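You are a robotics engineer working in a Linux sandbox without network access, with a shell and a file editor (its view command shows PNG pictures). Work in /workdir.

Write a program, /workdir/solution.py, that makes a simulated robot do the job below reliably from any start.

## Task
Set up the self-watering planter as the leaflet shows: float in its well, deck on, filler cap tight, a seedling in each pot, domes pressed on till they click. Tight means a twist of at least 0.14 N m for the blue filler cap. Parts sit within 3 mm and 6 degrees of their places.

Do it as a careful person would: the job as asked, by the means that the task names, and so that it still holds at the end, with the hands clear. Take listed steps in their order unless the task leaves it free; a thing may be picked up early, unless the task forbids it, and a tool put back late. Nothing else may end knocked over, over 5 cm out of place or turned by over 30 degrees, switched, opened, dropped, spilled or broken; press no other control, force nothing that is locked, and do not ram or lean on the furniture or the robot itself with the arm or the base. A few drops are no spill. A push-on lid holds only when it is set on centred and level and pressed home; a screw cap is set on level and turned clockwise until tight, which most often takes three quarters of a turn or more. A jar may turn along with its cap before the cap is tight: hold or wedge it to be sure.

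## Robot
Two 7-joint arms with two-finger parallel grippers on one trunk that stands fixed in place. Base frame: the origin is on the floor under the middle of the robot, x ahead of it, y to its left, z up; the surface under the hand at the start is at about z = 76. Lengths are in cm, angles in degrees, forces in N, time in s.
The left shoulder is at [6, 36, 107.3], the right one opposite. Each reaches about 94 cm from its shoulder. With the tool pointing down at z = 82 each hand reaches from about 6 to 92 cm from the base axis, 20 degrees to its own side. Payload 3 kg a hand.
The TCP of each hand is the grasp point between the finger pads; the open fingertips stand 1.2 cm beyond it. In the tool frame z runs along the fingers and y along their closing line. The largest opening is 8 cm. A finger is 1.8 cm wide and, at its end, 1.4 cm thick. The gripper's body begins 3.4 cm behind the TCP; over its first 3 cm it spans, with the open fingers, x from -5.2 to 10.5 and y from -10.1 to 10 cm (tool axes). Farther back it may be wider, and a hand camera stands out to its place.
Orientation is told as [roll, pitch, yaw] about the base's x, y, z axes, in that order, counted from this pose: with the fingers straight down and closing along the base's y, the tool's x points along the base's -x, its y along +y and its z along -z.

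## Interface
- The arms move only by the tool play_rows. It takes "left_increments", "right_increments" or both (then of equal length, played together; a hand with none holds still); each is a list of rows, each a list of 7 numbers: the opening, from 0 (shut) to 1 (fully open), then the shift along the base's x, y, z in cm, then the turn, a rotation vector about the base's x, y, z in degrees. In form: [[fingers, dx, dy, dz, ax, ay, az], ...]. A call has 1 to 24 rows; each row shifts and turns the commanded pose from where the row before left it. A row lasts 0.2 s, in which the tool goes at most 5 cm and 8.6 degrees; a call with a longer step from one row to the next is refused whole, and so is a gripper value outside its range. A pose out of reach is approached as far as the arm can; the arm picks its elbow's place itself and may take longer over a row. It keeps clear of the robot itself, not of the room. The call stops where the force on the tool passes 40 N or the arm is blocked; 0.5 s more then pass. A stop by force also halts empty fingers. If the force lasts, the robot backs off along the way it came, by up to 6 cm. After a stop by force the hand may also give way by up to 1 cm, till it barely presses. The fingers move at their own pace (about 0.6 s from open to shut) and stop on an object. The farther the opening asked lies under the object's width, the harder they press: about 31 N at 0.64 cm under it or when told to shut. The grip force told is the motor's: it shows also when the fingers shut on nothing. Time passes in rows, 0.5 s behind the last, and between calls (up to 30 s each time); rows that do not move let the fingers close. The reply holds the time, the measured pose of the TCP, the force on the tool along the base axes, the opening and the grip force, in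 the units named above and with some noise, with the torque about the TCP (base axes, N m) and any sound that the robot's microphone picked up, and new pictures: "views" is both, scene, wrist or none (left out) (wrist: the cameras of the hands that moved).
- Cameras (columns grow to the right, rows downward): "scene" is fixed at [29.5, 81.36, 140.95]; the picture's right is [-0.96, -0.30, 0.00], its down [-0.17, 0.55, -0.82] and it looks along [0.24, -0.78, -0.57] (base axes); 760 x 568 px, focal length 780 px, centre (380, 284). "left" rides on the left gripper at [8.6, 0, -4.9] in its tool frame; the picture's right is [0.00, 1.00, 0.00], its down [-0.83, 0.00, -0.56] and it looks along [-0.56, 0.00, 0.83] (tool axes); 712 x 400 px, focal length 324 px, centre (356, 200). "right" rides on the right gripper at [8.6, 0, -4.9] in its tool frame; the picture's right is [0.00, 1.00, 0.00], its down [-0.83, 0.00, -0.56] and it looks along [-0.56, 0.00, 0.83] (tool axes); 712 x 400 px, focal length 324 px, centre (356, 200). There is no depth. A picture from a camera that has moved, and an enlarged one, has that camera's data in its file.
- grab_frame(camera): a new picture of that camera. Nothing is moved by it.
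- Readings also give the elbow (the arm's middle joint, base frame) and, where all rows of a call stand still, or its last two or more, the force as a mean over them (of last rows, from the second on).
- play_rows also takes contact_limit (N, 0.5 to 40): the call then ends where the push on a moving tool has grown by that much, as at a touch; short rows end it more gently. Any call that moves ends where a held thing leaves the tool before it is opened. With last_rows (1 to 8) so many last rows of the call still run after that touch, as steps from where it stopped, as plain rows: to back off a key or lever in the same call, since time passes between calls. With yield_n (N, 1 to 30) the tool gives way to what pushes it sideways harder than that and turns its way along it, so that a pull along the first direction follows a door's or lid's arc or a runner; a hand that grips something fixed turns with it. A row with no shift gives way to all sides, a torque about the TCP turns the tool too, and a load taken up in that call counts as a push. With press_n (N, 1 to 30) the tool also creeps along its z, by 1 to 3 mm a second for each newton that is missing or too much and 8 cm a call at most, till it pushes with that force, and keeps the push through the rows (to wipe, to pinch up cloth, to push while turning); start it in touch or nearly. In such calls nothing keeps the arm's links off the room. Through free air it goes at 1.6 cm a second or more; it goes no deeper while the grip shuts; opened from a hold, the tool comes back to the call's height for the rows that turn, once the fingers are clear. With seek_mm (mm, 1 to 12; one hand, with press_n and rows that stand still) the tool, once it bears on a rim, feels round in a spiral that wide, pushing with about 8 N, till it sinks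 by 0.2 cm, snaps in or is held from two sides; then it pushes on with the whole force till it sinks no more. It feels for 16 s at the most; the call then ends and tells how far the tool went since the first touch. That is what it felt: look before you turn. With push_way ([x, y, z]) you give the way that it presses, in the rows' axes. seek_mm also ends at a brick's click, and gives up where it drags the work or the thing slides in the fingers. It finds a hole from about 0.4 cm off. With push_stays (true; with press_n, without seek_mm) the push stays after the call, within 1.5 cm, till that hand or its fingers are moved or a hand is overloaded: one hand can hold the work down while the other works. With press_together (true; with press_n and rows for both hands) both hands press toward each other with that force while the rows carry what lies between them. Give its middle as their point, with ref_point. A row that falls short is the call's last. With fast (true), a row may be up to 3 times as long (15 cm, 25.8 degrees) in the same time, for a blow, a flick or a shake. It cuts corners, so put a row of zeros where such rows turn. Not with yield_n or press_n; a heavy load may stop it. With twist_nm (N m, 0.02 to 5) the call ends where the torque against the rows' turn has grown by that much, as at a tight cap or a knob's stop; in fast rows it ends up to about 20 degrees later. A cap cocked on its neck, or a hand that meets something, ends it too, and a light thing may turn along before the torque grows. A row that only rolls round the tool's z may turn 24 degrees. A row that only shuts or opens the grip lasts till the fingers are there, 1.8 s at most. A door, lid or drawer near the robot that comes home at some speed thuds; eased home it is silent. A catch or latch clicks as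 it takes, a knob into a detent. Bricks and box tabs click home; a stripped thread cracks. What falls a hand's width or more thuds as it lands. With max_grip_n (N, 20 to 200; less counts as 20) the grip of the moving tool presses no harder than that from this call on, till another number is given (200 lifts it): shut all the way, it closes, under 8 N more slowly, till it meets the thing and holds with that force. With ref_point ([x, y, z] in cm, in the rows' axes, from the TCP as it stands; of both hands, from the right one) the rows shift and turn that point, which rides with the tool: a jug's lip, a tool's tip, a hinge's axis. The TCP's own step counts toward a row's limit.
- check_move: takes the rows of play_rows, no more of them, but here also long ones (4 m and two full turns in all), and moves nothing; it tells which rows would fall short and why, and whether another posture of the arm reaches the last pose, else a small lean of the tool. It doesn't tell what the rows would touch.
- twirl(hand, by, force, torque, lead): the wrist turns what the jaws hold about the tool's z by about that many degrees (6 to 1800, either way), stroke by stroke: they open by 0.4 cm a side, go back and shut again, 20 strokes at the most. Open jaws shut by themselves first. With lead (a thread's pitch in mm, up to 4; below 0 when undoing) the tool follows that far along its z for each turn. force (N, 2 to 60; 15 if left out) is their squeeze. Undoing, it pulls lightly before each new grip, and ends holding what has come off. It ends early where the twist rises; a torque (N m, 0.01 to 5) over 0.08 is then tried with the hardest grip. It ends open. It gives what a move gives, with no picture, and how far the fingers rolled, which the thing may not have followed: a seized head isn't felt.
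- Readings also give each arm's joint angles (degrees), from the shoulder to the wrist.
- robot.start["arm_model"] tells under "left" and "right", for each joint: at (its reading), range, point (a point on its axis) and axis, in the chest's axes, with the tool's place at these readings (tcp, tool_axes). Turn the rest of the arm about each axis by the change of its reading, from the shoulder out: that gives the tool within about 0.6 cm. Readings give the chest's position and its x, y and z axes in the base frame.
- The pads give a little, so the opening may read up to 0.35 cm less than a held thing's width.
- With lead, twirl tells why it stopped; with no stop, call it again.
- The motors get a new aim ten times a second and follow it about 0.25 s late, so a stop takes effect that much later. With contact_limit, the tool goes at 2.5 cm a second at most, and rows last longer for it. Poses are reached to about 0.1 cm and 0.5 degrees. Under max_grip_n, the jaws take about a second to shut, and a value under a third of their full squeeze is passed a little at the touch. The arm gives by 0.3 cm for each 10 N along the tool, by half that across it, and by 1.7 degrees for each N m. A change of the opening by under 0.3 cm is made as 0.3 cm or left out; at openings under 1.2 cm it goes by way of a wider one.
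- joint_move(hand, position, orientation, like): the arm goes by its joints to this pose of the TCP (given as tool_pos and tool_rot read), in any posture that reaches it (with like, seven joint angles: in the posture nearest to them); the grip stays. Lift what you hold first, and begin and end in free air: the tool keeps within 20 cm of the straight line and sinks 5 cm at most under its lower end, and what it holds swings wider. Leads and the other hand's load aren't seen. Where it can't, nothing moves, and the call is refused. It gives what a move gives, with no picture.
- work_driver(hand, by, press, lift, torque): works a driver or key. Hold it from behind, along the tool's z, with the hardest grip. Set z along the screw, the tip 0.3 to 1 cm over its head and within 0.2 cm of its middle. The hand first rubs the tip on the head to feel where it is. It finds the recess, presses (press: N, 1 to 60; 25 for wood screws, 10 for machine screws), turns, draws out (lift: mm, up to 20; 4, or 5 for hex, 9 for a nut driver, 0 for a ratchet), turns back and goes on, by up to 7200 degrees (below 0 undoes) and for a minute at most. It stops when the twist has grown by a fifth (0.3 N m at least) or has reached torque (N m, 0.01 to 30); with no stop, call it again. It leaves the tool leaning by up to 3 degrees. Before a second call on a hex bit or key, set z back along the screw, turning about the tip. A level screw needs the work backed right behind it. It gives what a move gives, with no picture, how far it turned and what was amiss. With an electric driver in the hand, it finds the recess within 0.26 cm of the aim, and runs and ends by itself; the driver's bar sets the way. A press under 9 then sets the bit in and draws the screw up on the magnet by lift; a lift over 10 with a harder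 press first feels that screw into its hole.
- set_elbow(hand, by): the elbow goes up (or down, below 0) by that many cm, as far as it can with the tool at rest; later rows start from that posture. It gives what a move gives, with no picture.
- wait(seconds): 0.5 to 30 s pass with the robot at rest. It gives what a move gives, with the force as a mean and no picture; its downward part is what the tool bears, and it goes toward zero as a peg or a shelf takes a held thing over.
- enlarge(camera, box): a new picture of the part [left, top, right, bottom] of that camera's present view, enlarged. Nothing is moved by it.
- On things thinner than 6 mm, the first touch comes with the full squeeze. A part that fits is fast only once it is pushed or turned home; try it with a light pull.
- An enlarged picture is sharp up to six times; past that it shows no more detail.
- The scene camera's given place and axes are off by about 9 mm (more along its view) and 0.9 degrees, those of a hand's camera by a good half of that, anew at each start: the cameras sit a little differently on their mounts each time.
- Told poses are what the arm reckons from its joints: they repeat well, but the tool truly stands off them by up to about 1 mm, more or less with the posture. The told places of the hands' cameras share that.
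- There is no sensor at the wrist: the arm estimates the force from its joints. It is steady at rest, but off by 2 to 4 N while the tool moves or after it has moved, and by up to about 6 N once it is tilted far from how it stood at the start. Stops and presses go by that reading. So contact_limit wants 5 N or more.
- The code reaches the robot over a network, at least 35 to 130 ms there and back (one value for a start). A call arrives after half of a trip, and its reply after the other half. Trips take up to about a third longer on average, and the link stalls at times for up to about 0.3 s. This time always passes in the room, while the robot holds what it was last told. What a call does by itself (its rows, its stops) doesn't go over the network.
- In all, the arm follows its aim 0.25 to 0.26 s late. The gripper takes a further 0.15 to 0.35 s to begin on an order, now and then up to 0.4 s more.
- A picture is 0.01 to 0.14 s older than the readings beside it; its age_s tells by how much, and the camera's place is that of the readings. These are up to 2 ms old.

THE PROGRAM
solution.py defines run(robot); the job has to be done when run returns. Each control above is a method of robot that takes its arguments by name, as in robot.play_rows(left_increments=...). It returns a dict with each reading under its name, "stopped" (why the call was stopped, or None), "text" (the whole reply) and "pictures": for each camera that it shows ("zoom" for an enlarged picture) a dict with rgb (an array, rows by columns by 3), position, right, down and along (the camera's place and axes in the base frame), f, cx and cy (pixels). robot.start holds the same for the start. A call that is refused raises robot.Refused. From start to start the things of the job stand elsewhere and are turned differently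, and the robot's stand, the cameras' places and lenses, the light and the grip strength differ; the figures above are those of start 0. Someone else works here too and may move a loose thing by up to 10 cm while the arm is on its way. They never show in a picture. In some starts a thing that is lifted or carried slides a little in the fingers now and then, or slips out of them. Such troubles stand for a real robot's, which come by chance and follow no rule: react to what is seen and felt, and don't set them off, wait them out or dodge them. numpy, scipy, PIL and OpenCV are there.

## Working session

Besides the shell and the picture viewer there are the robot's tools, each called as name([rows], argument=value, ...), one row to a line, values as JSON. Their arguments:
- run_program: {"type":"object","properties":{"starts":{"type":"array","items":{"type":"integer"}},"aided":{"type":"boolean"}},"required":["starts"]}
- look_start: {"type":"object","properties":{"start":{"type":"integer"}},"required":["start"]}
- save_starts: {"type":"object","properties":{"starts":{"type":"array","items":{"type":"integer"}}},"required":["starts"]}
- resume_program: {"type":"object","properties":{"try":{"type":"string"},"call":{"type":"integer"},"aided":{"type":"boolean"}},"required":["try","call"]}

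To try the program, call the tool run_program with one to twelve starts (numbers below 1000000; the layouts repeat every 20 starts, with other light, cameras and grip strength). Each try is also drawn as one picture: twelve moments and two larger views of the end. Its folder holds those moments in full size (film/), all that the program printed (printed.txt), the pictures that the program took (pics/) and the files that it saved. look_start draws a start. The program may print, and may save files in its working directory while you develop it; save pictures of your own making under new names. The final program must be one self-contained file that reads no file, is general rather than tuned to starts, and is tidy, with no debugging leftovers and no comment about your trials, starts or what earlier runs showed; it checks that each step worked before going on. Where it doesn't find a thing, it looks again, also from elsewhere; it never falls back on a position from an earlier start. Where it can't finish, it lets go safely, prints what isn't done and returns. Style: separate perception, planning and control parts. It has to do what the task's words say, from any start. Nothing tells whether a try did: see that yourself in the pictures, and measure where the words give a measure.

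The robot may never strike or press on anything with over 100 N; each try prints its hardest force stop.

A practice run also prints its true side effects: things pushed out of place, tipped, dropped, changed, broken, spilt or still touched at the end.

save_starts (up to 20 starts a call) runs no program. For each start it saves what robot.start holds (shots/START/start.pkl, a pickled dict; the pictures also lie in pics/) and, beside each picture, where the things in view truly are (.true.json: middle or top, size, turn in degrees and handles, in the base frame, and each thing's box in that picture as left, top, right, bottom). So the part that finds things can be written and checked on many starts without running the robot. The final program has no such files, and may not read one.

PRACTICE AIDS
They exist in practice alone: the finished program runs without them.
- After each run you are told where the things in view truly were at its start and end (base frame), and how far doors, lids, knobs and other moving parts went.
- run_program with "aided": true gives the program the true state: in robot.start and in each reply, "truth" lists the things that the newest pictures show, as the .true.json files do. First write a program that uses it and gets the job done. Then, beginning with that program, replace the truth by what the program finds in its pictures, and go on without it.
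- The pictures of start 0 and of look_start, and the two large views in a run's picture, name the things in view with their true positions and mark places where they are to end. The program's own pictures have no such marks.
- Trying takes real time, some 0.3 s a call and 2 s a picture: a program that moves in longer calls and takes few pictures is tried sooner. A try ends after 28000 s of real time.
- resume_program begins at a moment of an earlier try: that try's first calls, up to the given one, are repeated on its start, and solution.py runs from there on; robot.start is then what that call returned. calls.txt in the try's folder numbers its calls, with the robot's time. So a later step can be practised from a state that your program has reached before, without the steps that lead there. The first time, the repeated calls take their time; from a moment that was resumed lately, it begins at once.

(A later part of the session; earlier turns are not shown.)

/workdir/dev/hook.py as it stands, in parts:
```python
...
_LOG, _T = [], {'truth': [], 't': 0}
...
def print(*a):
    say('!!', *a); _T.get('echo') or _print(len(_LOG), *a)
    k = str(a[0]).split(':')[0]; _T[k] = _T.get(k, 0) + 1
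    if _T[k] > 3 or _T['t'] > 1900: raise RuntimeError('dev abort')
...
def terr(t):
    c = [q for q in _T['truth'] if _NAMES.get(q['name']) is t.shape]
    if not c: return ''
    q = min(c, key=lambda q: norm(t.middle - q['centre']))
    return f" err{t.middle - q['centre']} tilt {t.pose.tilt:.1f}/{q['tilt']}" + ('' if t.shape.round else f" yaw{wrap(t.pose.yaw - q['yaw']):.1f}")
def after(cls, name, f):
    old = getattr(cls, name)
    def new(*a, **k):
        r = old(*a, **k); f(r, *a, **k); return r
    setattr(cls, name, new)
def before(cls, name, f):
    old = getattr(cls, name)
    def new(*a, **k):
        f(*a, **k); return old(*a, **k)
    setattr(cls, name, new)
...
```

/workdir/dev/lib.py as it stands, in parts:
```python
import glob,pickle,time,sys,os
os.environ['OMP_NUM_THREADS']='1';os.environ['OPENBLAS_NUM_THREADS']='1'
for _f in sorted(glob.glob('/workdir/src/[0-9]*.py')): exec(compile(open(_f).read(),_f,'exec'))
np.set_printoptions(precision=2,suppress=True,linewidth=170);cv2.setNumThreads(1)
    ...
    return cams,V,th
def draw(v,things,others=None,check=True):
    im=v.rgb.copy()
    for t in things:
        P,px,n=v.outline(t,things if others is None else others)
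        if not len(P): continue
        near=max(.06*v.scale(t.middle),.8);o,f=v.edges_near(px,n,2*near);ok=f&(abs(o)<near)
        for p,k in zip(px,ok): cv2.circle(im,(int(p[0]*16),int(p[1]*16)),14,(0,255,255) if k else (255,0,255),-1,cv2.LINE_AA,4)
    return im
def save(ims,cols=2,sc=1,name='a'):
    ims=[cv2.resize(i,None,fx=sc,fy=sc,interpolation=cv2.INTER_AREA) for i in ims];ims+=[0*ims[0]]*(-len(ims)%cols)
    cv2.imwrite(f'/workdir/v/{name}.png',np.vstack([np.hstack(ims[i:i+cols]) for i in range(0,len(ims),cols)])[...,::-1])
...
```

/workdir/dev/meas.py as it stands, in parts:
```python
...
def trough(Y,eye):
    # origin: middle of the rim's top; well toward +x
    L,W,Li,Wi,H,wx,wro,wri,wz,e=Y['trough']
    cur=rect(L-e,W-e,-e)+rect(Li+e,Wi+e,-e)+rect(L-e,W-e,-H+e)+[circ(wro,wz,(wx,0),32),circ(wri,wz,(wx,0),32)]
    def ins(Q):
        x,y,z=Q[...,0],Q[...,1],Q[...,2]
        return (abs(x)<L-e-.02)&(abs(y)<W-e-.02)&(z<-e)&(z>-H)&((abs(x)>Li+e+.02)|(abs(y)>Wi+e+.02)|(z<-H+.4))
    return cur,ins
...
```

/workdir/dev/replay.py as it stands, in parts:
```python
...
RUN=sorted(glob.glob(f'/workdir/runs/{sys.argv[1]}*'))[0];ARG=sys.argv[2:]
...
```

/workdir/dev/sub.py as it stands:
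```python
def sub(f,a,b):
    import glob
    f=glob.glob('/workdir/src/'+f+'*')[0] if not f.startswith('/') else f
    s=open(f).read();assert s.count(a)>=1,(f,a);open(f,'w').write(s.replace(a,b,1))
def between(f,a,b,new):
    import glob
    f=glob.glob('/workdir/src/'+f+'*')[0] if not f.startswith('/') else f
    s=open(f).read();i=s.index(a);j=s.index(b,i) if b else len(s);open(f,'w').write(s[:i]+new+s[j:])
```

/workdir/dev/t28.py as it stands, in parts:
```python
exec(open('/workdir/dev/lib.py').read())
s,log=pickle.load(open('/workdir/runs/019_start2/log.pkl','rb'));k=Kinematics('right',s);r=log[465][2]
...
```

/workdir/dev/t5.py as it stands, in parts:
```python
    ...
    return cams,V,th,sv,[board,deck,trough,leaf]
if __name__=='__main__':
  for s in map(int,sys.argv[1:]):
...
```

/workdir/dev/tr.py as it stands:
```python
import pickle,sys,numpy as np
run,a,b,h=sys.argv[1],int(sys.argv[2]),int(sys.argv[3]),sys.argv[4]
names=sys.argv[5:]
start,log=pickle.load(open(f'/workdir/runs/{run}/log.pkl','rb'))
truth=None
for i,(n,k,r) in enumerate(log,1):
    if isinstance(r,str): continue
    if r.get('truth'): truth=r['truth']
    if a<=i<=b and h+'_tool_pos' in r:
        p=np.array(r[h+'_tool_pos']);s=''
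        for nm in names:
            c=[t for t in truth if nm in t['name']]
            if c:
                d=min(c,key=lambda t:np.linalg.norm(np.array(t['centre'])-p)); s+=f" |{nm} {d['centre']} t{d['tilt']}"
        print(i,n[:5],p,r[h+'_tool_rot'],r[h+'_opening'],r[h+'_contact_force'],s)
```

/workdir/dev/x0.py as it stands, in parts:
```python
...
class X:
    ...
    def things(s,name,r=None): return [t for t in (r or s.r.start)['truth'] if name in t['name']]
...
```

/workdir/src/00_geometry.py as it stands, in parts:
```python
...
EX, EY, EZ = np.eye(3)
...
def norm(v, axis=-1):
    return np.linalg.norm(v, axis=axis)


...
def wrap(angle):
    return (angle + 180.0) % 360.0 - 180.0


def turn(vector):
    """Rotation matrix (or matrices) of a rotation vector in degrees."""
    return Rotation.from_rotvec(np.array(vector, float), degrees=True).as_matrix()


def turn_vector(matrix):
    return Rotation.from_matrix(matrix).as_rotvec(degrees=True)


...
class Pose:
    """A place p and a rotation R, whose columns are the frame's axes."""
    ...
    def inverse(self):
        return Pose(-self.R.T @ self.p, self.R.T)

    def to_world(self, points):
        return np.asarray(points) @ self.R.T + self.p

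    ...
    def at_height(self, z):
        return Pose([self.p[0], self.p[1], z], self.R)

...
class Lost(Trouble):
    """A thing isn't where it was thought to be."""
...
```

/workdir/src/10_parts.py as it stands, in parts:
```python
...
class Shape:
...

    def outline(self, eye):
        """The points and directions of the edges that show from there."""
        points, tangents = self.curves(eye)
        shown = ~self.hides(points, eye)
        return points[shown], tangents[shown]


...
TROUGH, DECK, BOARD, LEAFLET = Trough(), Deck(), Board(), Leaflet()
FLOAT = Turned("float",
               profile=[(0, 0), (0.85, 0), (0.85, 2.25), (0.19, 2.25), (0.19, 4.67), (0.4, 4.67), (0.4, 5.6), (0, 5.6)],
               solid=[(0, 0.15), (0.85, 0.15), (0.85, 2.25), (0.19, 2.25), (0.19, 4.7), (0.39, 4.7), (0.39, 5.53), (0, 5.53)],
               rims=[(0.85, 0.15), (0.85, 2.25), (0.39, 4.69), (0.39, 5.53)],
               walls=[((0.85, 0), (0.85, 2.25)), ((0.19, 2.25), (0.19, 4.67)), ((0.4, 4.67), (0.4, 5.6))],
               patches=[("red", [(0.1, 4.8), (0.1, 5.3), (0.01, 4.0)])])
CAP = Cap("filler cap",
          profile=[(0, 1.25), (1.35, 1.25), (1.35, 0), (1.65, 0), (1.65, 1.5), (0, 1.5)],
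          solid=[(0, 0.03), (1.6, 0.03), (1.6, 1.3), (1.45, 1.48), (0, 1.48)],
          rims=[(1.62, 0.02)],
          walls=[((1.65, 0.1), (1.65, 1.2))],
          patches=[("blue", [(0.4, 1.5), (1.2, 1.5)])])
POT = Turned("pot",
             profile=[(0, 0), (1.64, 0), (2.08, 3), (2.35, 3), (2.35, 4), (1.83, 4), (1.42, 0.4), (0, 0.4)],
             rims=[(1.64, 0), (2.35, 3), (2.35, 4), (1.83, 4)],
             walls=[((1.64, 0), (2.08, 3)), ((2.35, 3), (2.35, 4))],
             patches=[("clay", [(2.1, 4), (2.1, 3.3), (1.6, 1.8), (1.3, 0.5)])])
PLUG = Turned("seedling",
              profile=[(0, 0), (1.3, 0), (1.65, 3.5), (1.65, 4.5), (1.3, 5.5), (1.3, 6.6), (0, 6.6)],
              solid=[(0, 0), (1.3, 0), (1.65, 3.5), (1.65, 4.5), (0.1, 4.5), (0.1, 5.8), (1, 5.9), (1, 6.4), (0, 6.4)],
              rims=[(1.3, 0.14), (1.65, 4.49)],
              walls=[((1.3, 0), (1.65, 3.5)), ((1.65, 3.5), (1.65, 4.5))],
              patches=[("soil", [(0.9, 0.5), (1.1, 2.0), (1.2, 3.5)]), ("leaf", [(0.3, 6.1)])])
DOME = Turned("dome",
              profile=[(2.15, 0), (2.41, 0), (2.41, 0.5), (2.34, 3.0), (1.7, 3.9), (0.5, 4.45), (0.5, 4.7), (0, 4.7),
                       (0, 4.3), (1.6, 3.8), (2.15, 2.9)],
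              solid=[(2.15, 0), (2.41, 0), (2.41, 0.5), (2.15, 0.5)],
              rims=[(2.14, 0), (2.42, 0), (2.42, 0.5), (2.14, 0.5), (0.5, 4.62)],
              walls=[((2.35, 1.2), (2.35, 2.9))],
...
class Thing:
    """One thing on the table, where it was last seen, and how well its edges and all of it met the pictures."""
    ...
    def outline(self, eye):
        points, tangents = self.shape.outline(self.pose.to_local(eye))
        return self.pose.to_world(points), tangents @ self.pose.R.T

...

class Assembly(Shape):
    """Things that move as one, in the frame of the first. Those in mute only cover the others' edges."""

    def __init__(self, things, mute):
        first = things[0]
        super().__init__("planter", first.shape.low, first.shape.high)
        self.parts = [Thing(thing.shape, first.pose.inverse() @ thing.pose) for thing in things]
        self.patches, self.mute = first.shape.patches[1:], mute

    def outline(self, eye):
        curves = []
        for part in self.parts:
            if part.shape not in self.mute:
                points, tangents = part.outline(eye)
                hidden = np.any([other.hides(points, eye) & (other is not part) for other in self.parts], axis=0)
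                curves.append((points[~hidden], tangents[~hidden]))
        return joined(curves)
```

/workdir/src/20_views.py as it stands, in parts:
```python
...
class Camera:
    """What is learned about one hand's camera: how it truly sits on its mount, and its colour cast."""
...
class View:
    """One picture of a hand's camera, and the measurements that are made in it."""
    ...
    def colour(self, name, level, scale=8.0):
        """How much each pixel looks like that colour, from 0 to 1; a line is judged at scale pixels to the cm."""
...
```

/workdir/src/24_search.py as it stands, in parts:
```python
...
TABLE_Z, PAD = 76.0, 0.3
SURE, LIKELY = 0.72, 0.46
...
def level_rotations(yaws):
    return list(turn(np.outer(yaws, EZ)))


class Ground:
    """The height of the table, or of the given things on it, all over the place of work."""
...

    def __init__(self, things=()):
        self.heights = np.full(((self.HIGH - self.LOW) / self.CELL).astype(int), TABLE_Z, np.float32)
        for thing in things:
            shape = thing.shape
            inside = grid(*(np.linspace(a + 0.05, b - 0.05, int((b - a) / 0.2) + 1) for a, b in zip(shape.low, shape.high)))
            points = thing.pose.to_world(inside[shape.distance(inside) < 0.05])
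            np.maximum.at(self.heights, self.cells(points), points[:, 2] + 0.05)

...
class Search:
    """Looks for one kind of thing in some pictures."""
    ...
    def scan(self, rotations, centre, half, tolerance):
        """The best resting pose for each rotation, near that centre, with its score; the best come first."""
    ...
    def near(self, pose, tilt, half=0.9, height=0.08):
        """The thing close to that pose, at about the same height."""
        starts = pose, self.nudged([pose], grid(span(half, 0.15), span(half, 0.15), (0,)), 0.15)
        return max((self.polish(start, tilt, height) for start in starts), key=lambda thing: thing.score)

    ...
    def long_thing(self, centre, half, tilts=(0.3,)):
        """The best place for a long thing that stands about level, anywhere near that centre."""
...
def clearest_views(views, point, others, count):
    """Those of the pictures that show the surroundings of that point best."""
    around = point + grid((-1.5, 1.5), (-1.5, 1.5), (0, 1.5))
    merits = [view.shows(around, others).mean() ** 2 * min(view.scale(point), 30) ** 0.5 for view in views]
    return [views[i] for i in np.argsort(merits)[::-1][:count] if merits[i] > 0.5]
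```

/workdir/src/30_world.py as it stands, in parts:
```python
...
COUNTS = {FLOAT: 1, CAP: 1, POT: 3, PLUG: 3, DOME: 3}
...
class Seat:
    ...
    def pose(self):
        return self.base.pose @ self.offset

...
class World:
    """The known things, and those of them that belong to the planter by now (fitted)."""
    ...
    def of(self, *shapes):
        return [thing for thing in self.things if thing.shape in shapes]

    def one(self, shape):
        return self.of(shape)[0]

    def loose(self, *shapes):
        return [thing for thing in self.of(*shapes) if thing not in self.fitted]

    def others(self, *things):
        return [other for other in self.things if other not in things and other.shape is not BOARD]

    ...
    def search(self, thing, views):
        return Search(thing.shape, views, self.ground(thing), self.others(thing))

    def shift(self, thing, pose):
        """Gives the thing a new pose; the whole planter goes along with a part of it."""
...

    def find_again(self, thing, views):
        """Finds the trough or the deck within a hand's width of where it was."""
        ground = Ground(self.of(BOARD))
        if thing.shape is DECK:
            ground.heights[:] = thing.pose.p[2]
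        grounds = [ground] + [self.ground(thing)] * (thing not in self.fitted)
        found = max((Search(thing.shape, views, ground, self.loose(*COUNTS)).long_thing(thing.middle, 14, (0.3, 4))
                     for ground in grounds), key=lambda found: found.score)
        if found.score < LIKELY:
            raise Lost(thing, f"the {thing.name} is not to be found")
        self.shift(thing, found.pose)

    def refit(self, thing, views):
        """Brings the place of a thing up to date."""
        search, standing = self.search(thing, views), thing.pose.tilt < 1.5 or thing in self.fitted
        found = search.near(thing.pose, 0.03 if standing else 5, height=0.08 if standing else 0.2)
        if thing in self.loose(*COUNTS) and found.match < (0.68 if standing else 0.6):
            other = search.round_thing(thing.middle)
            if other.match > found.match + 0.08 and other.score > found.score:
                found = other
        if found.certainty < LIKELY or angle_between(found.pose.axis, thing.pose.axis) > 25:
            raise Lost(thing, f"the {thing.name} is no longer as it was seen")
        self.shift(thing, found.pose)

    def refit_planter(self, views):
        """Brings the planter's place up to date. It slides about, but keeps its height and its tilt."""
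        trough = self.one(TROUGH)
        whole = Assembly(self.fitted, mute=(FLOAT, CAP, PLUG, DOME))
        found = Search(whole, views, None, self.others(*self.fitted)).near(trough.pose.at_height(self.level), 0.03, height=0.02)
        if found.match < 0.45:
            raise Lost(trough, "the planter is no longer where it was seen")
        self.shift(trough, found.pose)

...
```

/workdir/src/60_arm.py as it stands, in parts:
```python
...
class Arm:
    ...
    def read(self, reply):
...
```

```bash
cd /workdir && cat > dev/t35.py <<'EOF'
"store world + views at a find_again call: t35.py RUN"
import sys
RUN0=sys.argv[1]
src=open('/workdir/dev/replay.py').read()
a,b=src.split("_T['echo']=True")
sys.argv=['x',RUN0,'own','quiet']
exec(a)
def grab(w,thing,views):
    names={id(v):k for k,v in globals().items() if k.isupper()}
    pickle.dump(dict(things=[(names[id(t.shape)],t.pose.p,t.pose.R,t in w.fitted) for t in w.things],level=w.level,what=names[id(thing.shape)],truth=_T['truth'],
      views=[(dict(right=v.told.R[:,0],down=v.told.R[:,1],along=v.told.R[:,2],position=v.told.p,f=v.f,cx=v.centre[0]+.5,cy=v.centre[1]+.5,rgb=v.rgb),v.tool.p,v.tool.R,2*norm(v.fingers[0].pose.p-v.tool.p),v.camera.mount.p,v.camera.mount.R,v.camera.cast) for v in views]),open(f'/workdir/dev/fa_{RUN0}_{len(_LOG)}.pkl','wb'))
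    _p(RUN0,len(_LOG),thing.name)
    if thing.shape is TROUGH and len(w.fitted)>2: raise End
_p=_print
before(World,'find_again',grab)
exec("_T['echo']=True"+b)
EOF
(python dev/t35.py 022_start13 > /tmp/a.txt 2>&1 &  python dev/t35.py 022_start19 > /tmp/b.txt 2>&1; wait); cat /tmp/a.txt /tmp/b.txt
```

```text
022_start13 207 trough
022_start19 380 trough
```

```bash
cd /workdir && (python dev/t35.py 022_start18 > /tmp/a.txt 2>&1 &  python dev/t35.py 022_start2 > /tmp/b.txt 2>&1; wait); cat /tmp/a.txt /tmp/b.txt; ls dev/fa_*
```

```text
022_start18 246 deck
022_start18 600 trough
022_start2 133 trough
dev/fa_022_start13_207.pkl
dev/fa_022_start18_246.pkl
dev/fa_022_start18_600.pkl
dev/fa_022_start19_380.pkl
dev/fa_022_start2_133.pkl
```

```bash
cd /workdir && cat > dev/t36.py <<'EOF'
"find_again offline"
import sys,glob,os,pickle,time
os.environ['OMP_NUM_THREADS']='1';os.environ['OPENBLAS_NUM_THREADS']='1'
for _f in sorted(glob.glob('/workdir/src/[0-9]*.py')): exec(compile(open(_f).read(),_f,'exec'))
_s=open('/workdir/dev/lib.py').read();exec(_s[_s.index('def draw'):])
np.set_printoptions(precision=2,suppress=True,linewidth=200)
def load(f):
    d=pickle.load(open(f,'rb'));w=World();w.level=d['level']
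    for n,p,R,fit in d['things']:
        t=Thing(globals()[n],Pose(p,R));w.things.append(t)
        if fit: w.fitted.append(t)
    w.fitted.sort(key=lambda t:t.shape is not TROUGH)
    vs=[]
    for pic,p,R,op,mp,mR,cast in d['views']:
        c=Camera();c.mount=Pose(mp,mR);c.cast=cast;vs.append(View(c,pic,Pose(p,R),op))
    return w,w.one(globals()[d['what']]),vs,d['truth']
if __name__=='__main__':
  ims=[]
  for f in sys.argv[1:]:
    w,t,vs,truth=load(f);t0=time.time()
    F=[];old=Search.fitted
    def fitted(s,*a):
        r=old(s,*a);F.append(r);return r
    Search.fitted=fitted
    try: w.find_again(t,vs);res='ok'
    except Lost as e: res=str(e)
    Search.fitted=old
    q=[q for q in truth if q['name'].endswith(t.name)][0]
    print(f,res,t.middle-q['centre'],round(wrap(t.pose.yaw-q['yaw']),1),sorted([(round(x.score,2),round(x.match,2),round(norm(x.middle-q['centre']),1)) for x in F])[::-1][:5],'%.0fs'%(time.time()-t0))
    ims+=[draw(v,w.fitted if t in w.fitted else [t]) for v in vs]
  save(ims,4,.6)
EOF
python dev/t36.py dev/fa_*
```

```text
dev/fa_022_start13_207.pkl the trough is not to be found [ 3.1  -6.08 -0.01] -9.9 [(0.16, 0.13, np.float64(20.0)), (0.16, 0.13, np.float64(19.8)), (0.16, 0.13, np.float64(19.8)), (0.16, 0.13, np.float64(19.2)), (0.15, 0.13, np.float64(19.7))] 2s
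dev/fa_022_start18_246.pkl ok [-0.04  0.07  0.07] -0.1 [(0.86, 0.85, np.float64(0.1)), (0.86, 0.85, np.float64(0.1)), (0.86, 0.85, np.float64(0.1)), (0.86, 0.85, np.float64(0.1)), (0.86, 0.85, np.float64(0.1))] 3s
dev/fa_022_start18_600.pkl the trough is not to be found [2.38 1.02 0.  ] -0.0 [(0.35, 0.36, np.float64(23.1)), (0.34, 0.35, np.float64(23.0)), (0.34, 0.34, np.float64(23.0)), (0.34, 0.34, np.float64(23.0)), (0.34, 0.34, np.float64(22.8))] 2s
dev/fa_022_start19_380.pkl the trough is not to be found [-1.06  6.4   0.01] 3.5 [(0.23, 0.23, np.float64(1.2)), (0.22, 0.22, np.float64(1.2)), (0.22, 0.21, np.float64(2.1)), (0.22, 0.21, np.float64(1.7)), (0.22, 0.21, np.float64(1.7))] 2s
dev/fa_022_start2_133.pkl ok [-0.12  0.05  0.1 ] 0.0 [(0.72, 0.75, np.float64(0.2)), (0.72, 0.75, np.float64(0.2)), (0.72, 0.75, np.float64(0.2)), (0.72, 0.75, np.float64(0.2)), (0.72, 0.75, np.float64(0.2))] 2s
```

View /workdir/v/a.png

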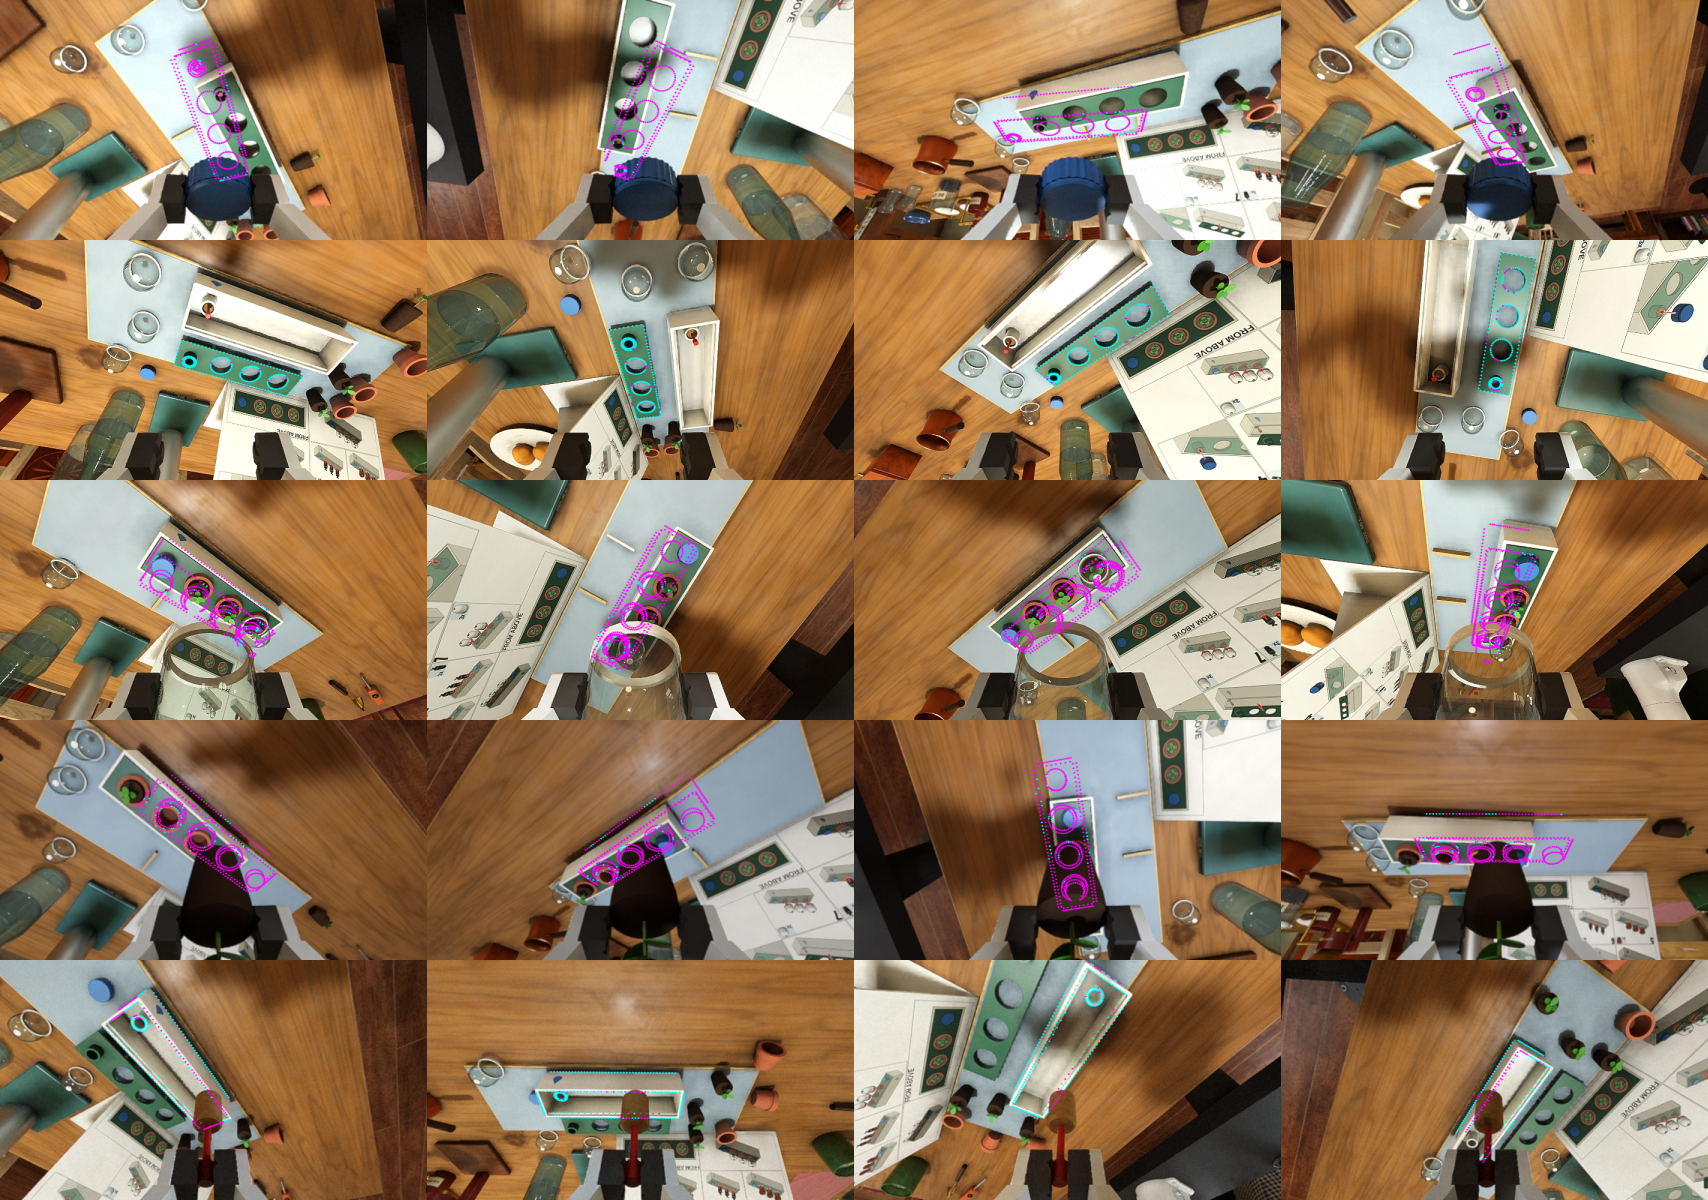

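```bash
cd /workdir && cat > /tmp/e.py <<'EOF'
exec(open('/workdir/dev/sub.py').read())
between('10','class Assembly(Shape):','    def outline(self, eye):\n        curves = []','''class Assembly(Shape):
    """The planter as far as it is built, in the frame of its trough. Only the plainest parts lend it their edges."""

    def __init__(self, things):
        super().__init__("planter", TROUGH.low, TROUGH.high)
        self.parts = [Thing(thing.shape, things[0].pose.inverse() @ thing.pose) for thing in things]
        top = max(self.parts, key=lambda part: part.shape is DECK)
        self.patches = [(colour, top.pose.to_world(points)) for colour, points in top.shape.patches[:2]]

''')
sub('10','if part.shape not in self.mute:','if part.shape in (TROUGH, DECK, POT):')
between('30','    def find_again(','    def refit(self','''    def find_again(self, thing, views):
        """Finds the planter, or the loose deck, within a hand's width of where it was."""
        if thing in self.fitted:
            thing, shape, grounds = self.one(TROUGH), Assembly(self.fitted), [Ground(self.of(BOARD))]
        else:
            shape, grounds = DECK, [Ground(height=thing.pose.p[2]), self.ground(thing)]
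        found = max((Search(shape, views, ground, self.loose(*COUNTS)).long_thing(thing.middle, 14, (0.3, 4))
                     for ground in grounds), key=lambda found: found.score)
        if found.certainty < LIKELY:
            raise Lost(thing, f"the {thing.name} is not to be found")
        self.shift(thing, found.pose)
        if thing in self.fitted and abs(thing.pose.p[2] - self.level) > 0.3:
            self.level = thing.pose.p[2]

''')
sub('30','''        whole = Assembly(self.fitted, mute=(FLOAT, CAP, PLUG, DOME))
        found = Search(whole, views, None, self.others(*self.fitted)).near(trough.pose.at_height(self.level), 0.03, height=0.02)
''','''        search = Search(Assembly(self.fitted), views, None, self.others(*self.fitted))
        found = search.near(trough.pose.at_height(self.level), 0.03, height=0.02)
''')
sub('24','''    def __init__(self, things=()):
        self.heights = np.full(((self.HIGH - self.LOW) / self.CELL).astype(int), TABLE_Z, np.float32)''','''    def __init__(self, things=(), height=TABLE_Z):
        self.heights = np.full(((self.HIGH - self.LOW) / self.CELL).astype(int), height, np.float32)''')
EOF
cat dev/sub.py; python /tmp/e.py; python dev/t36.py dev/fa_*
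```

```text
def sub(f,a,b):
    import glob
    f=glob.glob('/workdir/src/'+f+'*')[0] if not f.startswith('/') else f
    s=open(f).read();assert s.count(a)>=1,(f,a);open(f,'w').write(s.replace(a,b,1))
def between(f,a,b,new):
    import glob
    f=glob.glob('/workdir/src/'+f+'*')[0] if not f.startswith('/') else f
    s=open(f).read();i=s.index(a);j=s.index(b,i) if b else len(s);open(f,'w').write(s[:i]+new+s[j:])
dev/fa_022_start13_207.pkl ok [ 0.09 -0.03  0.07] 0.1 [(0.8, 0.77, np.float64(0.1)), (0.8, 0.77, np.float64(0.1)), (0.8, 0.77, np.float64(0.1)), (0.8, 0.76, np.float64(0.1)), (0.8, 0.76, np.float64(0.1))] 4s
dev/fa_022_start18_246.pkl ok [-0.04  0.07  0.07] -0.1 [(0.86, 0.85, np.float64(0.1)), (0.86, 0.85, np.float64(0.1)), (0.86, 0.85, np.float64(0.1)), (0.86, 0.85, np.float64(0.1)), (0.86, 0.85, np.float64(0.1))] 2s
dev/fa_022_start18_600.pkl ok [-0.06  0.03  0.03] 0.0 [(0.73, 0.79, np.float64(0.1)), (0.73, 0.79, np.float64(0.1)), (0.73, 0.79, np.float64(0.1)), (0.73, 0.79, np.float64(0.1)), (0.73, 0.79, np.float64(0.1))] 7s
dev/fa_022_start19_380.pkl ok [-0.02  0.03  0.14] 0.2 [(0.51, 0.55, np.float64(0.1)), (0.51, 0.55, np.float64(0.1)), (0.5, 0.54, np.float64(0.2)), (0.5, 0.54, np.float64(0.1)), (0.5, 0.54, np.float64(0.1))] 7s
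dev/fa_022_start2_133.pkl ok [-0.12  0.05  0.1 ] 0.0 [(0.72, 0.75, np.float64(0.2)), (0.72, 0.75, np.float64(0.2)), (0.72, 0.75, np.float64(0.2)), (0.72, 0.75, np.float64(0.2)), (0.72, 0.75, np.float64(0.2))] 3s
```

```bash
cd /workdir && awk '$2>=500' runs/022_start2/trace.txt | cut -c1-220 | head -50; grep -h "seen_in dome" runs/02*/trace.txt | awk '{print $5,$6,$7}' | sort | awk '{printf "%s; ", $0}' | cut -c1-2500
```

```text
  790 504   held dome m0.67 slid [0.   0.04 0.01] [-0.02  0.03  0.01]  err[ 0.01  0.02 -0.04] tilt 0.1/0
  790 505   planter ['0.76', '0.76']  err[-0.2  -0.06  0.02] tilt 0.3/0 yaw-0.7
  790 505   base pot ['0.76'] [66.21  2.31 81.93]  err[-0.09  0.01  0.03] tilt 0.3/0
  800 509   lowered left -0.01 off [ 0.04  0.06 -0.01] F [-0.8 -0.4 -0.7] op 4.55 dq 23
  803 512   planter ['0.76', '0.76']  err[-0.14 -0.06  0.02] tilt 0.3/0 yaw-0.5
  803 512   seen_in dome True [(0.73, 0.72, [-0.01, -0.02, -0.02], 0.2), (0.72, 0.72, [-0.01, -0.05, -0.02], 0.5)]
  812 518    play_rows {'contact_limit': 6.0} stopped in row 12 (right hand): the force on the tool changed by as much as was asked [66.26, 2.28, 89.86] [-1.0, 0.3, -0.4]
  818 521    play_rows {'press_n': 20} heard: snap [66.4, 2.38, 89.75] [-4.8, -3.1, 20.2]
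  820 523 FAULT dome
  820 523 == press dome 3 on
  820 523 take right dome cost 4.1 [ 79.1 -11.6  78.7] y-60 l[-0.  0.] -> [66.2 -4.1 84. ] tilt 0>0
  825 527 !! To press dome 3 on: the dome is no longer as it was seen.
  835 536   seen_in dome True [(0.38, 0.4, [-0.02, 0.02, 0.02], 0.1), (0.35, 0.48, [0.04, -0.05, -0.21], 7.3)]
  844 542 !! To press dome 3 on: the dome was not felt where it was seen.
  856 551   planter ['0.72', '0.72']  err[-0.06  0.08  0.  ] tilt 0.3/0 yaw-0.2
  856 551   seen_in dome True [(0.36, 0.39, [0.01, -0.01, -0.06], 0.1), (0.31, 0.45, [0.03, -0.13, -0.32], 6.0)]
  866 557 !! To press dome 3 on: the dome was not felt where it was seen.
  876 566   planter ['0.71', '0.71']  err[-0.08  0.08  0.01] tilt 0.3/0 yaw-0.2
  876 566   seen_in dome True [(0.37, 0.4, [-0.01, 0.01, -0.06], 0.2), (0.32, 0.45, [0.03, -0.11, -0.29], 5.6)]
  886 572 !! To press dome 3 on: the dome was not felt where it was seen.
  886 572 Traceback (most recent call last):
    self.handler.touch(arm, dome.pose.along(DOME.height), [dome], range(0, 360, 15), (0,))
    raise Lost(ignore[0], f"the {ignore[0].name} was not felt where it was seen")
<run_path>.Lost: the dome was not felt where it was seen
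During handling of the above exception, another exception occurred:
    try: _run(Spy(robot))
    while steps and self.attempt(*steps[0]):
    print(f"To {name}: {trouble}.")
    if _T[k] > 3 or _T['t'] > 1900: raise RuntimeError('dev abort')
RuntimeError: dev abort
False [(0.2, 0.36,; False [(0.22, 0.34,; False [(0.27, 0.38,; True [(0.36, 0.39,; True [(0.37, 0.4,; True [(0.38, 0.4,; True [(0.39, 0.61,; True [(0.39, 0.68,; True [(0.4, 0.7,; True [(0.4, 0.71,; True [(0.4, 0.72,; True [(0.41, 0.72,; True [(0.42, 0.73,; True [(0.63, 0.71,; True [(0.65, 0.68,; True [(0.66, 0.63,; True [(0.67, 0.63,; True [(0.67, 0.73,; True [(0.67, 0.74,; True [(0.68, 0.64,; True [(0.68, 0.64,; True [(0.68, 0.67,; True [(0.68, 0.74,; True [(0.69, 0.65,; True [(0.69, 0.66,; True [(0.69, 0.77,; True [(0.7, 0.68,; True [(0.71, 0.71,; True [(0.71, 0.71,; True [(0.71, 0.72,; True [(0.72, 0.7,; True [(0.72, 0.7,; True [(0.73, 0.72,; True [(0.73, 0.72,; True [(0.73, 0.72,; True [(0.73, 0.73,; True [(0.73, 0.76,; True [(0.74, 0.71,; True [(0.74, 0.71,; True [(0.76, 0.74,; True [(0.76, 0.75,; True [(0.76, 0.75,; True [(0.77, 0.75,; True [(0.77, 0.75,; True [(0.77, 0.76,; True [(0.78, 0.75,; True [(0.78, 0.76,; True [(0.78, 0.77,; True [(0.78, 0.77,; True [(0.79, 0.77,; True [(0.79, 0.77,; True [(0.79, 0.78,; True [(0.79, 0.78,; True [(0.79, 0.78,; True [(0.8, 0.79,; True [(0.8, 0.79,; True [(0.8, 0.79,; True [(0.81, 0.79,; True [(0.81, 0.79,; True [(0.81, 0.79,; True [(0.81, 0.8,; True [(0.82, 0.81,; True [(0.82, 0.81,; True [(0.83, 0.81,; True [(0.83, 0.82,; 
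```

```bash
cd /workdir && head -12 runs/022_start18/trace.txt | cut -c1-260; awk '$2>=505 && $2<=590' runs/022_start18/trace.txt | cut -c1-220 | head -50
```

```text
    0 0 faults ['deck', 'plug', 'trough3']
    0 0 == find the parts
  110 102 !! To find the parts: the trough and the deck don't show clearly.
  223 204   large [('work board', [71.7, 0.1, 76.4], 0.7, -90, 1), ('deck', [77.3, 0.1, 79.3], 0.89, -90, 0), ('trough', [66.3, 0.1, 80.0], 0.79, -90, 0), ('leaflet', [91.4, 20.7, 89.8], 0.72, -90, 0)]
  223 204   parts pot [([72.8, 26.0, 79.0], 0.85, 0), ([63.8, 29.7, 79.0], 0.84, 0), ([78.7, 26.3, 79.0], 0.79, 0)] doubt 0
  223 204   parts seedling [([78.7, 19.1, 80.3], 0.81, 0), ([71.5, 19.1, 80.3], 0.79, 0), ([56.9, 21.9, 77.6], 0.55, 84)] doubt 0
  223 204   parts filler cap [([86.0, -17.7, 76.7], 0.82, 0)] doubt 0
  223 204   parts float [([83.2, -31.0, 78.8], 0.77, 0)] doubt 0
  223 204   parts dome [([83.3, -23.8, 78.9], 0.85, 18), ([65.1, -20.9, 79.4], 0.85, 0), ([74.0, -19.6, 79.4], 0.8, 0)] doubt 0
  223 204 == stand the trough firmly
  223 204 == put the float in its well
  223 204 take right float cost 2.8 [ 83.2 -31.   81.5] y-30 l[-0.  0.] -> [ 66.3 -10.3  77.9] tilt 0>0
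  733 505   planter ['0.86', '0.86']  err[-0.09  0.08 -0.  ] tilt 0.1/0 yaw0.0
  733 505   base pot ['0.83'] [66.3  -3.95 81.91]  err[-0.1   0.05  0.01] tilt 0.1/0
  744 510   lowered left -0.03 off [ 0.05  0.   -0.03] F [ 2.6 -1.7  0.7] op 3.18 dq 30
  748 513   planter ['0.84', '0.84']  err[-0.09  0.07  0.  ] tilt 0.1/0 yaw-0.0
  748 513   seen_in seedling True [(0.51, 0.51, [0.04, -0.01, 0.01], 0.2), (0.51, 0.54, [0.09, -0.02, 0.45], 7.0)]
  748 513 == press dome 1 on
  748 513 take right dome cost 2.1 [ 65.1 -20.9  79.8] y60 l[0. 0.] -> [66.3  8.9 84. ] tilt 0>0
  753 517   refit dome 1 s0.79 m0.80 n2 [ 65.13 -20.97  79.46] t0  err[-0.07  0.03  0.06] tilt 0.0/0
  758 520 !! To press dome 1 on: the dome is no longer as it was seen.
  766 526   unwound right [ -6. -39. -13. 153.  -9.  66. -13.]
  773 532   seen_in dome False [(0.2, 0.36, [0.01, 0.02, -0.03], 0.1), (0.19, 0.39, [-0.22, -0.1, -0.12], 9.6)]
  773 532   seen_in dome False [(0.22, 0.34, [0.02, 0.06, -0.04], 0.1), (0.24, 0.38, [-0.22, 0.08, -0.27], 7.6)]
  773 532   seen_in dome False [(0.27, 0.38, [0.01, 0.06, -0.09], 0.3), (0.28, 0.42, [-0.08, 0.04, -0.21], 4.8)]
  773 532   parts dome [([83.3, -23.8, 78.9], 0.85, 18), ([74.0, -19.6, 79.4], 0.8, 0), ([69.5, -25.5, 79.4], 0.86, 0)] doubt 0
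  773 532 take right dome cost 2.6 [ 74.  -19.6  79.8] y105 l[-0.  0.] -> [66.3  8.9 84. ] tilt 0>0
  782 536   refit dome 1 s0.55 m0.82 n2 [ 74.04 -19.7   79.45] t0  err[-0.06  0.    0.05] tilt 0.0/0
  786 539   refit dome 1 s0.64 m0.63 n9 [ 73.93 -19.44  79.45] t0  err[-0.17  0.26  0.05] tilt 0.0/0
  786 539   refit dome 2 s0.71 m0.68 n9 [ 74.07 -19.41  79.44] t0  err[-0.03  0.29  0.04] tilt 0.0/0
  802 549   held dome m0.75 slid [0.06 0.01 0.1 ] [ 0.01 -0.12  0.  ]  err[ 0.05  0.14 -0.11] tilt 0.2/0
  802 550   planter ['0.81', '0.81']  err[-0.1   0.04 -0.  ] tilt 0.1/0 yaw0.0
  802 550   base pot ['0.73'] [66.28  8.83 81.89]  err[-0.12  0.03 -0.01] tilt 0.1/0
  812 554   lowered left -0.01 off [-0.03 -0.01 -0.01] F [ 1.4 -0.4  0.1] op 4.7 dq 8
  816 557   planter ['0.77', '0.77']  err[-0.12  0.02  0.  ] tilt 0.1/0 yaw-0.0
  816 557   seen_in dome True [(0.39, 0.61, [-0.03, -0.02, 0.07], 0.1), (0.45, 0.73, [0.12, -0.19, 0.0], 0.9)]
  824 563    play_rows {'contact_limit': 6.0} stopped in row 11 (right hand): the force on the tool changed by as much as was asked [66.27, 8.92, 89.94] [1.0, -0.8, 1.3]
  829 566    play_rows {'press_n': 20} heard: snap [66.44, 8.98, 89.81] [0.8, -1.9, 19.6]
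  832 568 FAULT trough3
  832 568 == press dome 2 on
  832 568 take right dome cost 2.3 [ 69.5 -25.5  79.8] y-30 l[-0.  0.] -> [68.8  3.4 84. ] tilt 0>0
  836 572   refit dome 1 s0.80 m0.80 n2 [ 69.45 -25.5   79.45] t0  err[-0.05  0.1   0.05] tilt 0.0/0
  840 575   refit dome 1 s0.78 m0.79 n2 [ 69.41 -25.5   79.44] t0  err[-0.09  0.1   0.04] tilt 0.0/0
  840 575   refit dome 2 s0.83 m0.83 n2 [ 69.43 -25.5   79.45] t0  err[-0.07  0.1   0.05] tilt 0.0/0
  855 585   held dome m0.77 slid [ 0.01 -0.    0.02] [ 0.   -0.02 -0.  ]  err[-0.04  0.03  0.02] tilt 0.3/0
  855 586 !! To press dome 2 on: the planter is no longer where it was seen.
```

```bash
cd /workdir && for n in float deck "filler cap" pot seedling; do echo "$n:"; grep -h "seen_in $n" runs/01[7-9]*/trace.txt runs/02*/trace.txt | sed -e 's/.*seen_in [a-z ]*\(True\|False\) \[(\([0-9.]*\), \([0-9.]*\),.*/\1 \2 \3/' | awk '{c=$2; if ($3-0.08>c) c=$3-0.08; printf "%s%.2f\n", substr($1,1,1), c}' | sort | head -24 | tr '\n' ' '; echo; done; python dev/tr.py 022_start18 515 521 right dome | cut -c1-250
```

```text
float:
F0.00 F0.09 T0.45 T0.50 T0.52 T0.53 T0.54 T0.54 T0.55 T0.55 T0.56 T0.57 T0.57 T0.57 T0.58 T0.60 T0.61 T0.61 T0.61 T0.63 T0.63 T0.63 T0.63 T0.65 
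deck:
F0.39 T0.74 T0.75 T0.77 T0.78 T0.78 T0.79 T0.79 T0.79 T0.79 T0.80 T0.80 T0.81 T0.81 T0.81 T0.81 T0.82 T0.82 T0.82 T0.82 T0.83 T0.83 T0.83 T0.83 
filler cap:
F0.19 F0.26 F0.29 F0.30 F0.30 F0.35 T0.36 T0.51 T0.68 T0.69 T0.69 T0.70 T0.71 T0.71 T0.71 T0.72 T0.72 T0.72 T0.72 T0.72 T0.72 T0.72 T0.73 T0.73 
pot:
F0.10 F0.11 F0.11 F0.12 F0.13 F0.15 T0.75 T0.75 T0.75 T0.75 T0.76 T0.76 T0.76 T0.76 T0.76 T0.76 T0.76 T0.77 T0.77 T0.77 T0.77 T0.77 T0.77 T0.77 
seedling:
F0.06 F0.08 F0.43 T0.43 T0.43 T0.44 T0.46 T0.47 T0.47 T0.47 T0.47 T0.47 T0.47 T0.48 T0.48 T0.48 T0.48 T0.48 T0.48 T0.49 T0.49 T0.49 T0.49 T0.49 
515 play_ [ 65.09 -20.94  88.76] [0.2, 0.0, 59.9] 6.4 [2.7, 0.5, 0.8]  |dome [65.2, -21.0, 79.4] t0
518 play_ [ 65.09 -20.95  88.76] [0.2, 0.0, 59.8] 6.4 [2.7, 0.5, 0.9]  |dome [65.2, -21.0, 79.4] t0
519 play_ [ 65.12 -20.99  83.31] [-0.1, -0.1, 60.1] 6.4 [0.7, -1.7, 0.4]  |dome [69.5, -25.6, 79.4] t0
```

```bash
cd /workdir && cat > dev/t37.py <<'EOF'
"trace find_large of a run's first survey"
import sys
RUN0=sys.argv[1]
src=open('/workdir/dev/replay.py').read()
a,b=src.split("_T['echo']=True")
sys.argv=['x',RUN0,'quiet','103']
exec(a)
_p=_print
after(Search,'long_thing',lambda r,s,*a,**k:_p('long',r.name,r.middle,round(r.pose.yaw,1),round(r.pose.tilt,1),round(r.score,2),round(r.match,2),terr(r)))
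_c=calibrate
def calibrate(things,views,others):
    r=_c(things,views,others);_p('calib',round(r,2),[terr(t) for t in things],[(c.mount.p,turn_vector(c.mount.R)) for c in {v.camera for v in views}]);STATE.update(views=views,things=things);return r
def stop(*a,**k): raise End
World.find_parts=stop
exec("_T['echo']=True"+b)
EOF
python dev/t37.py 022_start18
```

```text
long work board [71.32 -0.14 76.59] 90.0 0.5 0.55 0.59 
long deck [77.4   0.34 78.95] -89.4 2.1 0.68 0.63  err[ 0.1   0.34 -0.35] tilt 2.1/0 yaw0.6
calib 0.92 [' err[-0.    0.04 -0.07] tilt 0.2/0 yaw0.0'] [(array([ 0.31, -0.32,  0.76]), array([-0.49, -0.35,  0.21])), (array([ 0.26,  0.02, -0.86]), array([ 0.32, -0.33, -0.23]))]
long trough [88.37 23.47 80.  ] 163.8 0.5 0.22 0.18  err[22.07 23.47 -0.  ] tilt 0.5/0 yaw-106.2
```

```bash
cd /workdir && cat >> dev/t37.py <<'EOF'
if 'pic' in os.environ:
    views=[v for v in STATE['views'] if v.f<500];board=Thing(BOARD,Pose([71.5,0,76],turn(90*EZ)))
    clear=clearest_views(views,board.middle,[],6)
    S=Search(TROUGH,clear,Ground([board]))
    f=S.scan(level_rotations(np.arange(0,360,10)),board.middle,24,2.0);_p([(round(s,2),p.p.round(0).tolist(),round(p.yaw)) for s,p in f[:10]])
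    f=S.scan(level_rotations([90,-90]),np.array([66,0]),2,2.0);_p([(round(s,2),p.p.round(0).tolist(),round(p.yaw)) for s,p in f[:10]])
    save([v.rgb for v in clear]+[np.uint8(255*v.colour('white',0))[...,None].repeat(3,2) for v in clear],3,.6)
EOF
pic=1 python dev/t37.py 022_start18 | tail -2
```

```text
[(np.float64(0.55), [66.0, 0.0, 77.0], -90), (np.float64(0.55), [66.0, 0.0, 77.0], 90), (np.float64(0.52), [92.0, 24.0, 77.0], -160), (np.float64(0.52), [92.0, 24.0, 77.0], 20), (np.float64(0.51), [66.0, 2.0, 77.0], 100), (np.float64(0.51), [66.0, 2.0, 77.0], -80), (np.float64(0.51), [66.0, 0.0, 77.0], 80), (np.float64(0.51), [66.0, 0.0, 77.0], -100), (np.float64(0.5), [94.0, 24.0, 77.0], 10), (np.float64(0.5), [94.0, 24.0, 77.0], -170)]
[(np.float64(0.63), [66.0, 0.0, 77.0], 90), (np.float64(0.63), [66.0, 0.0, 77.0], -90)]
```

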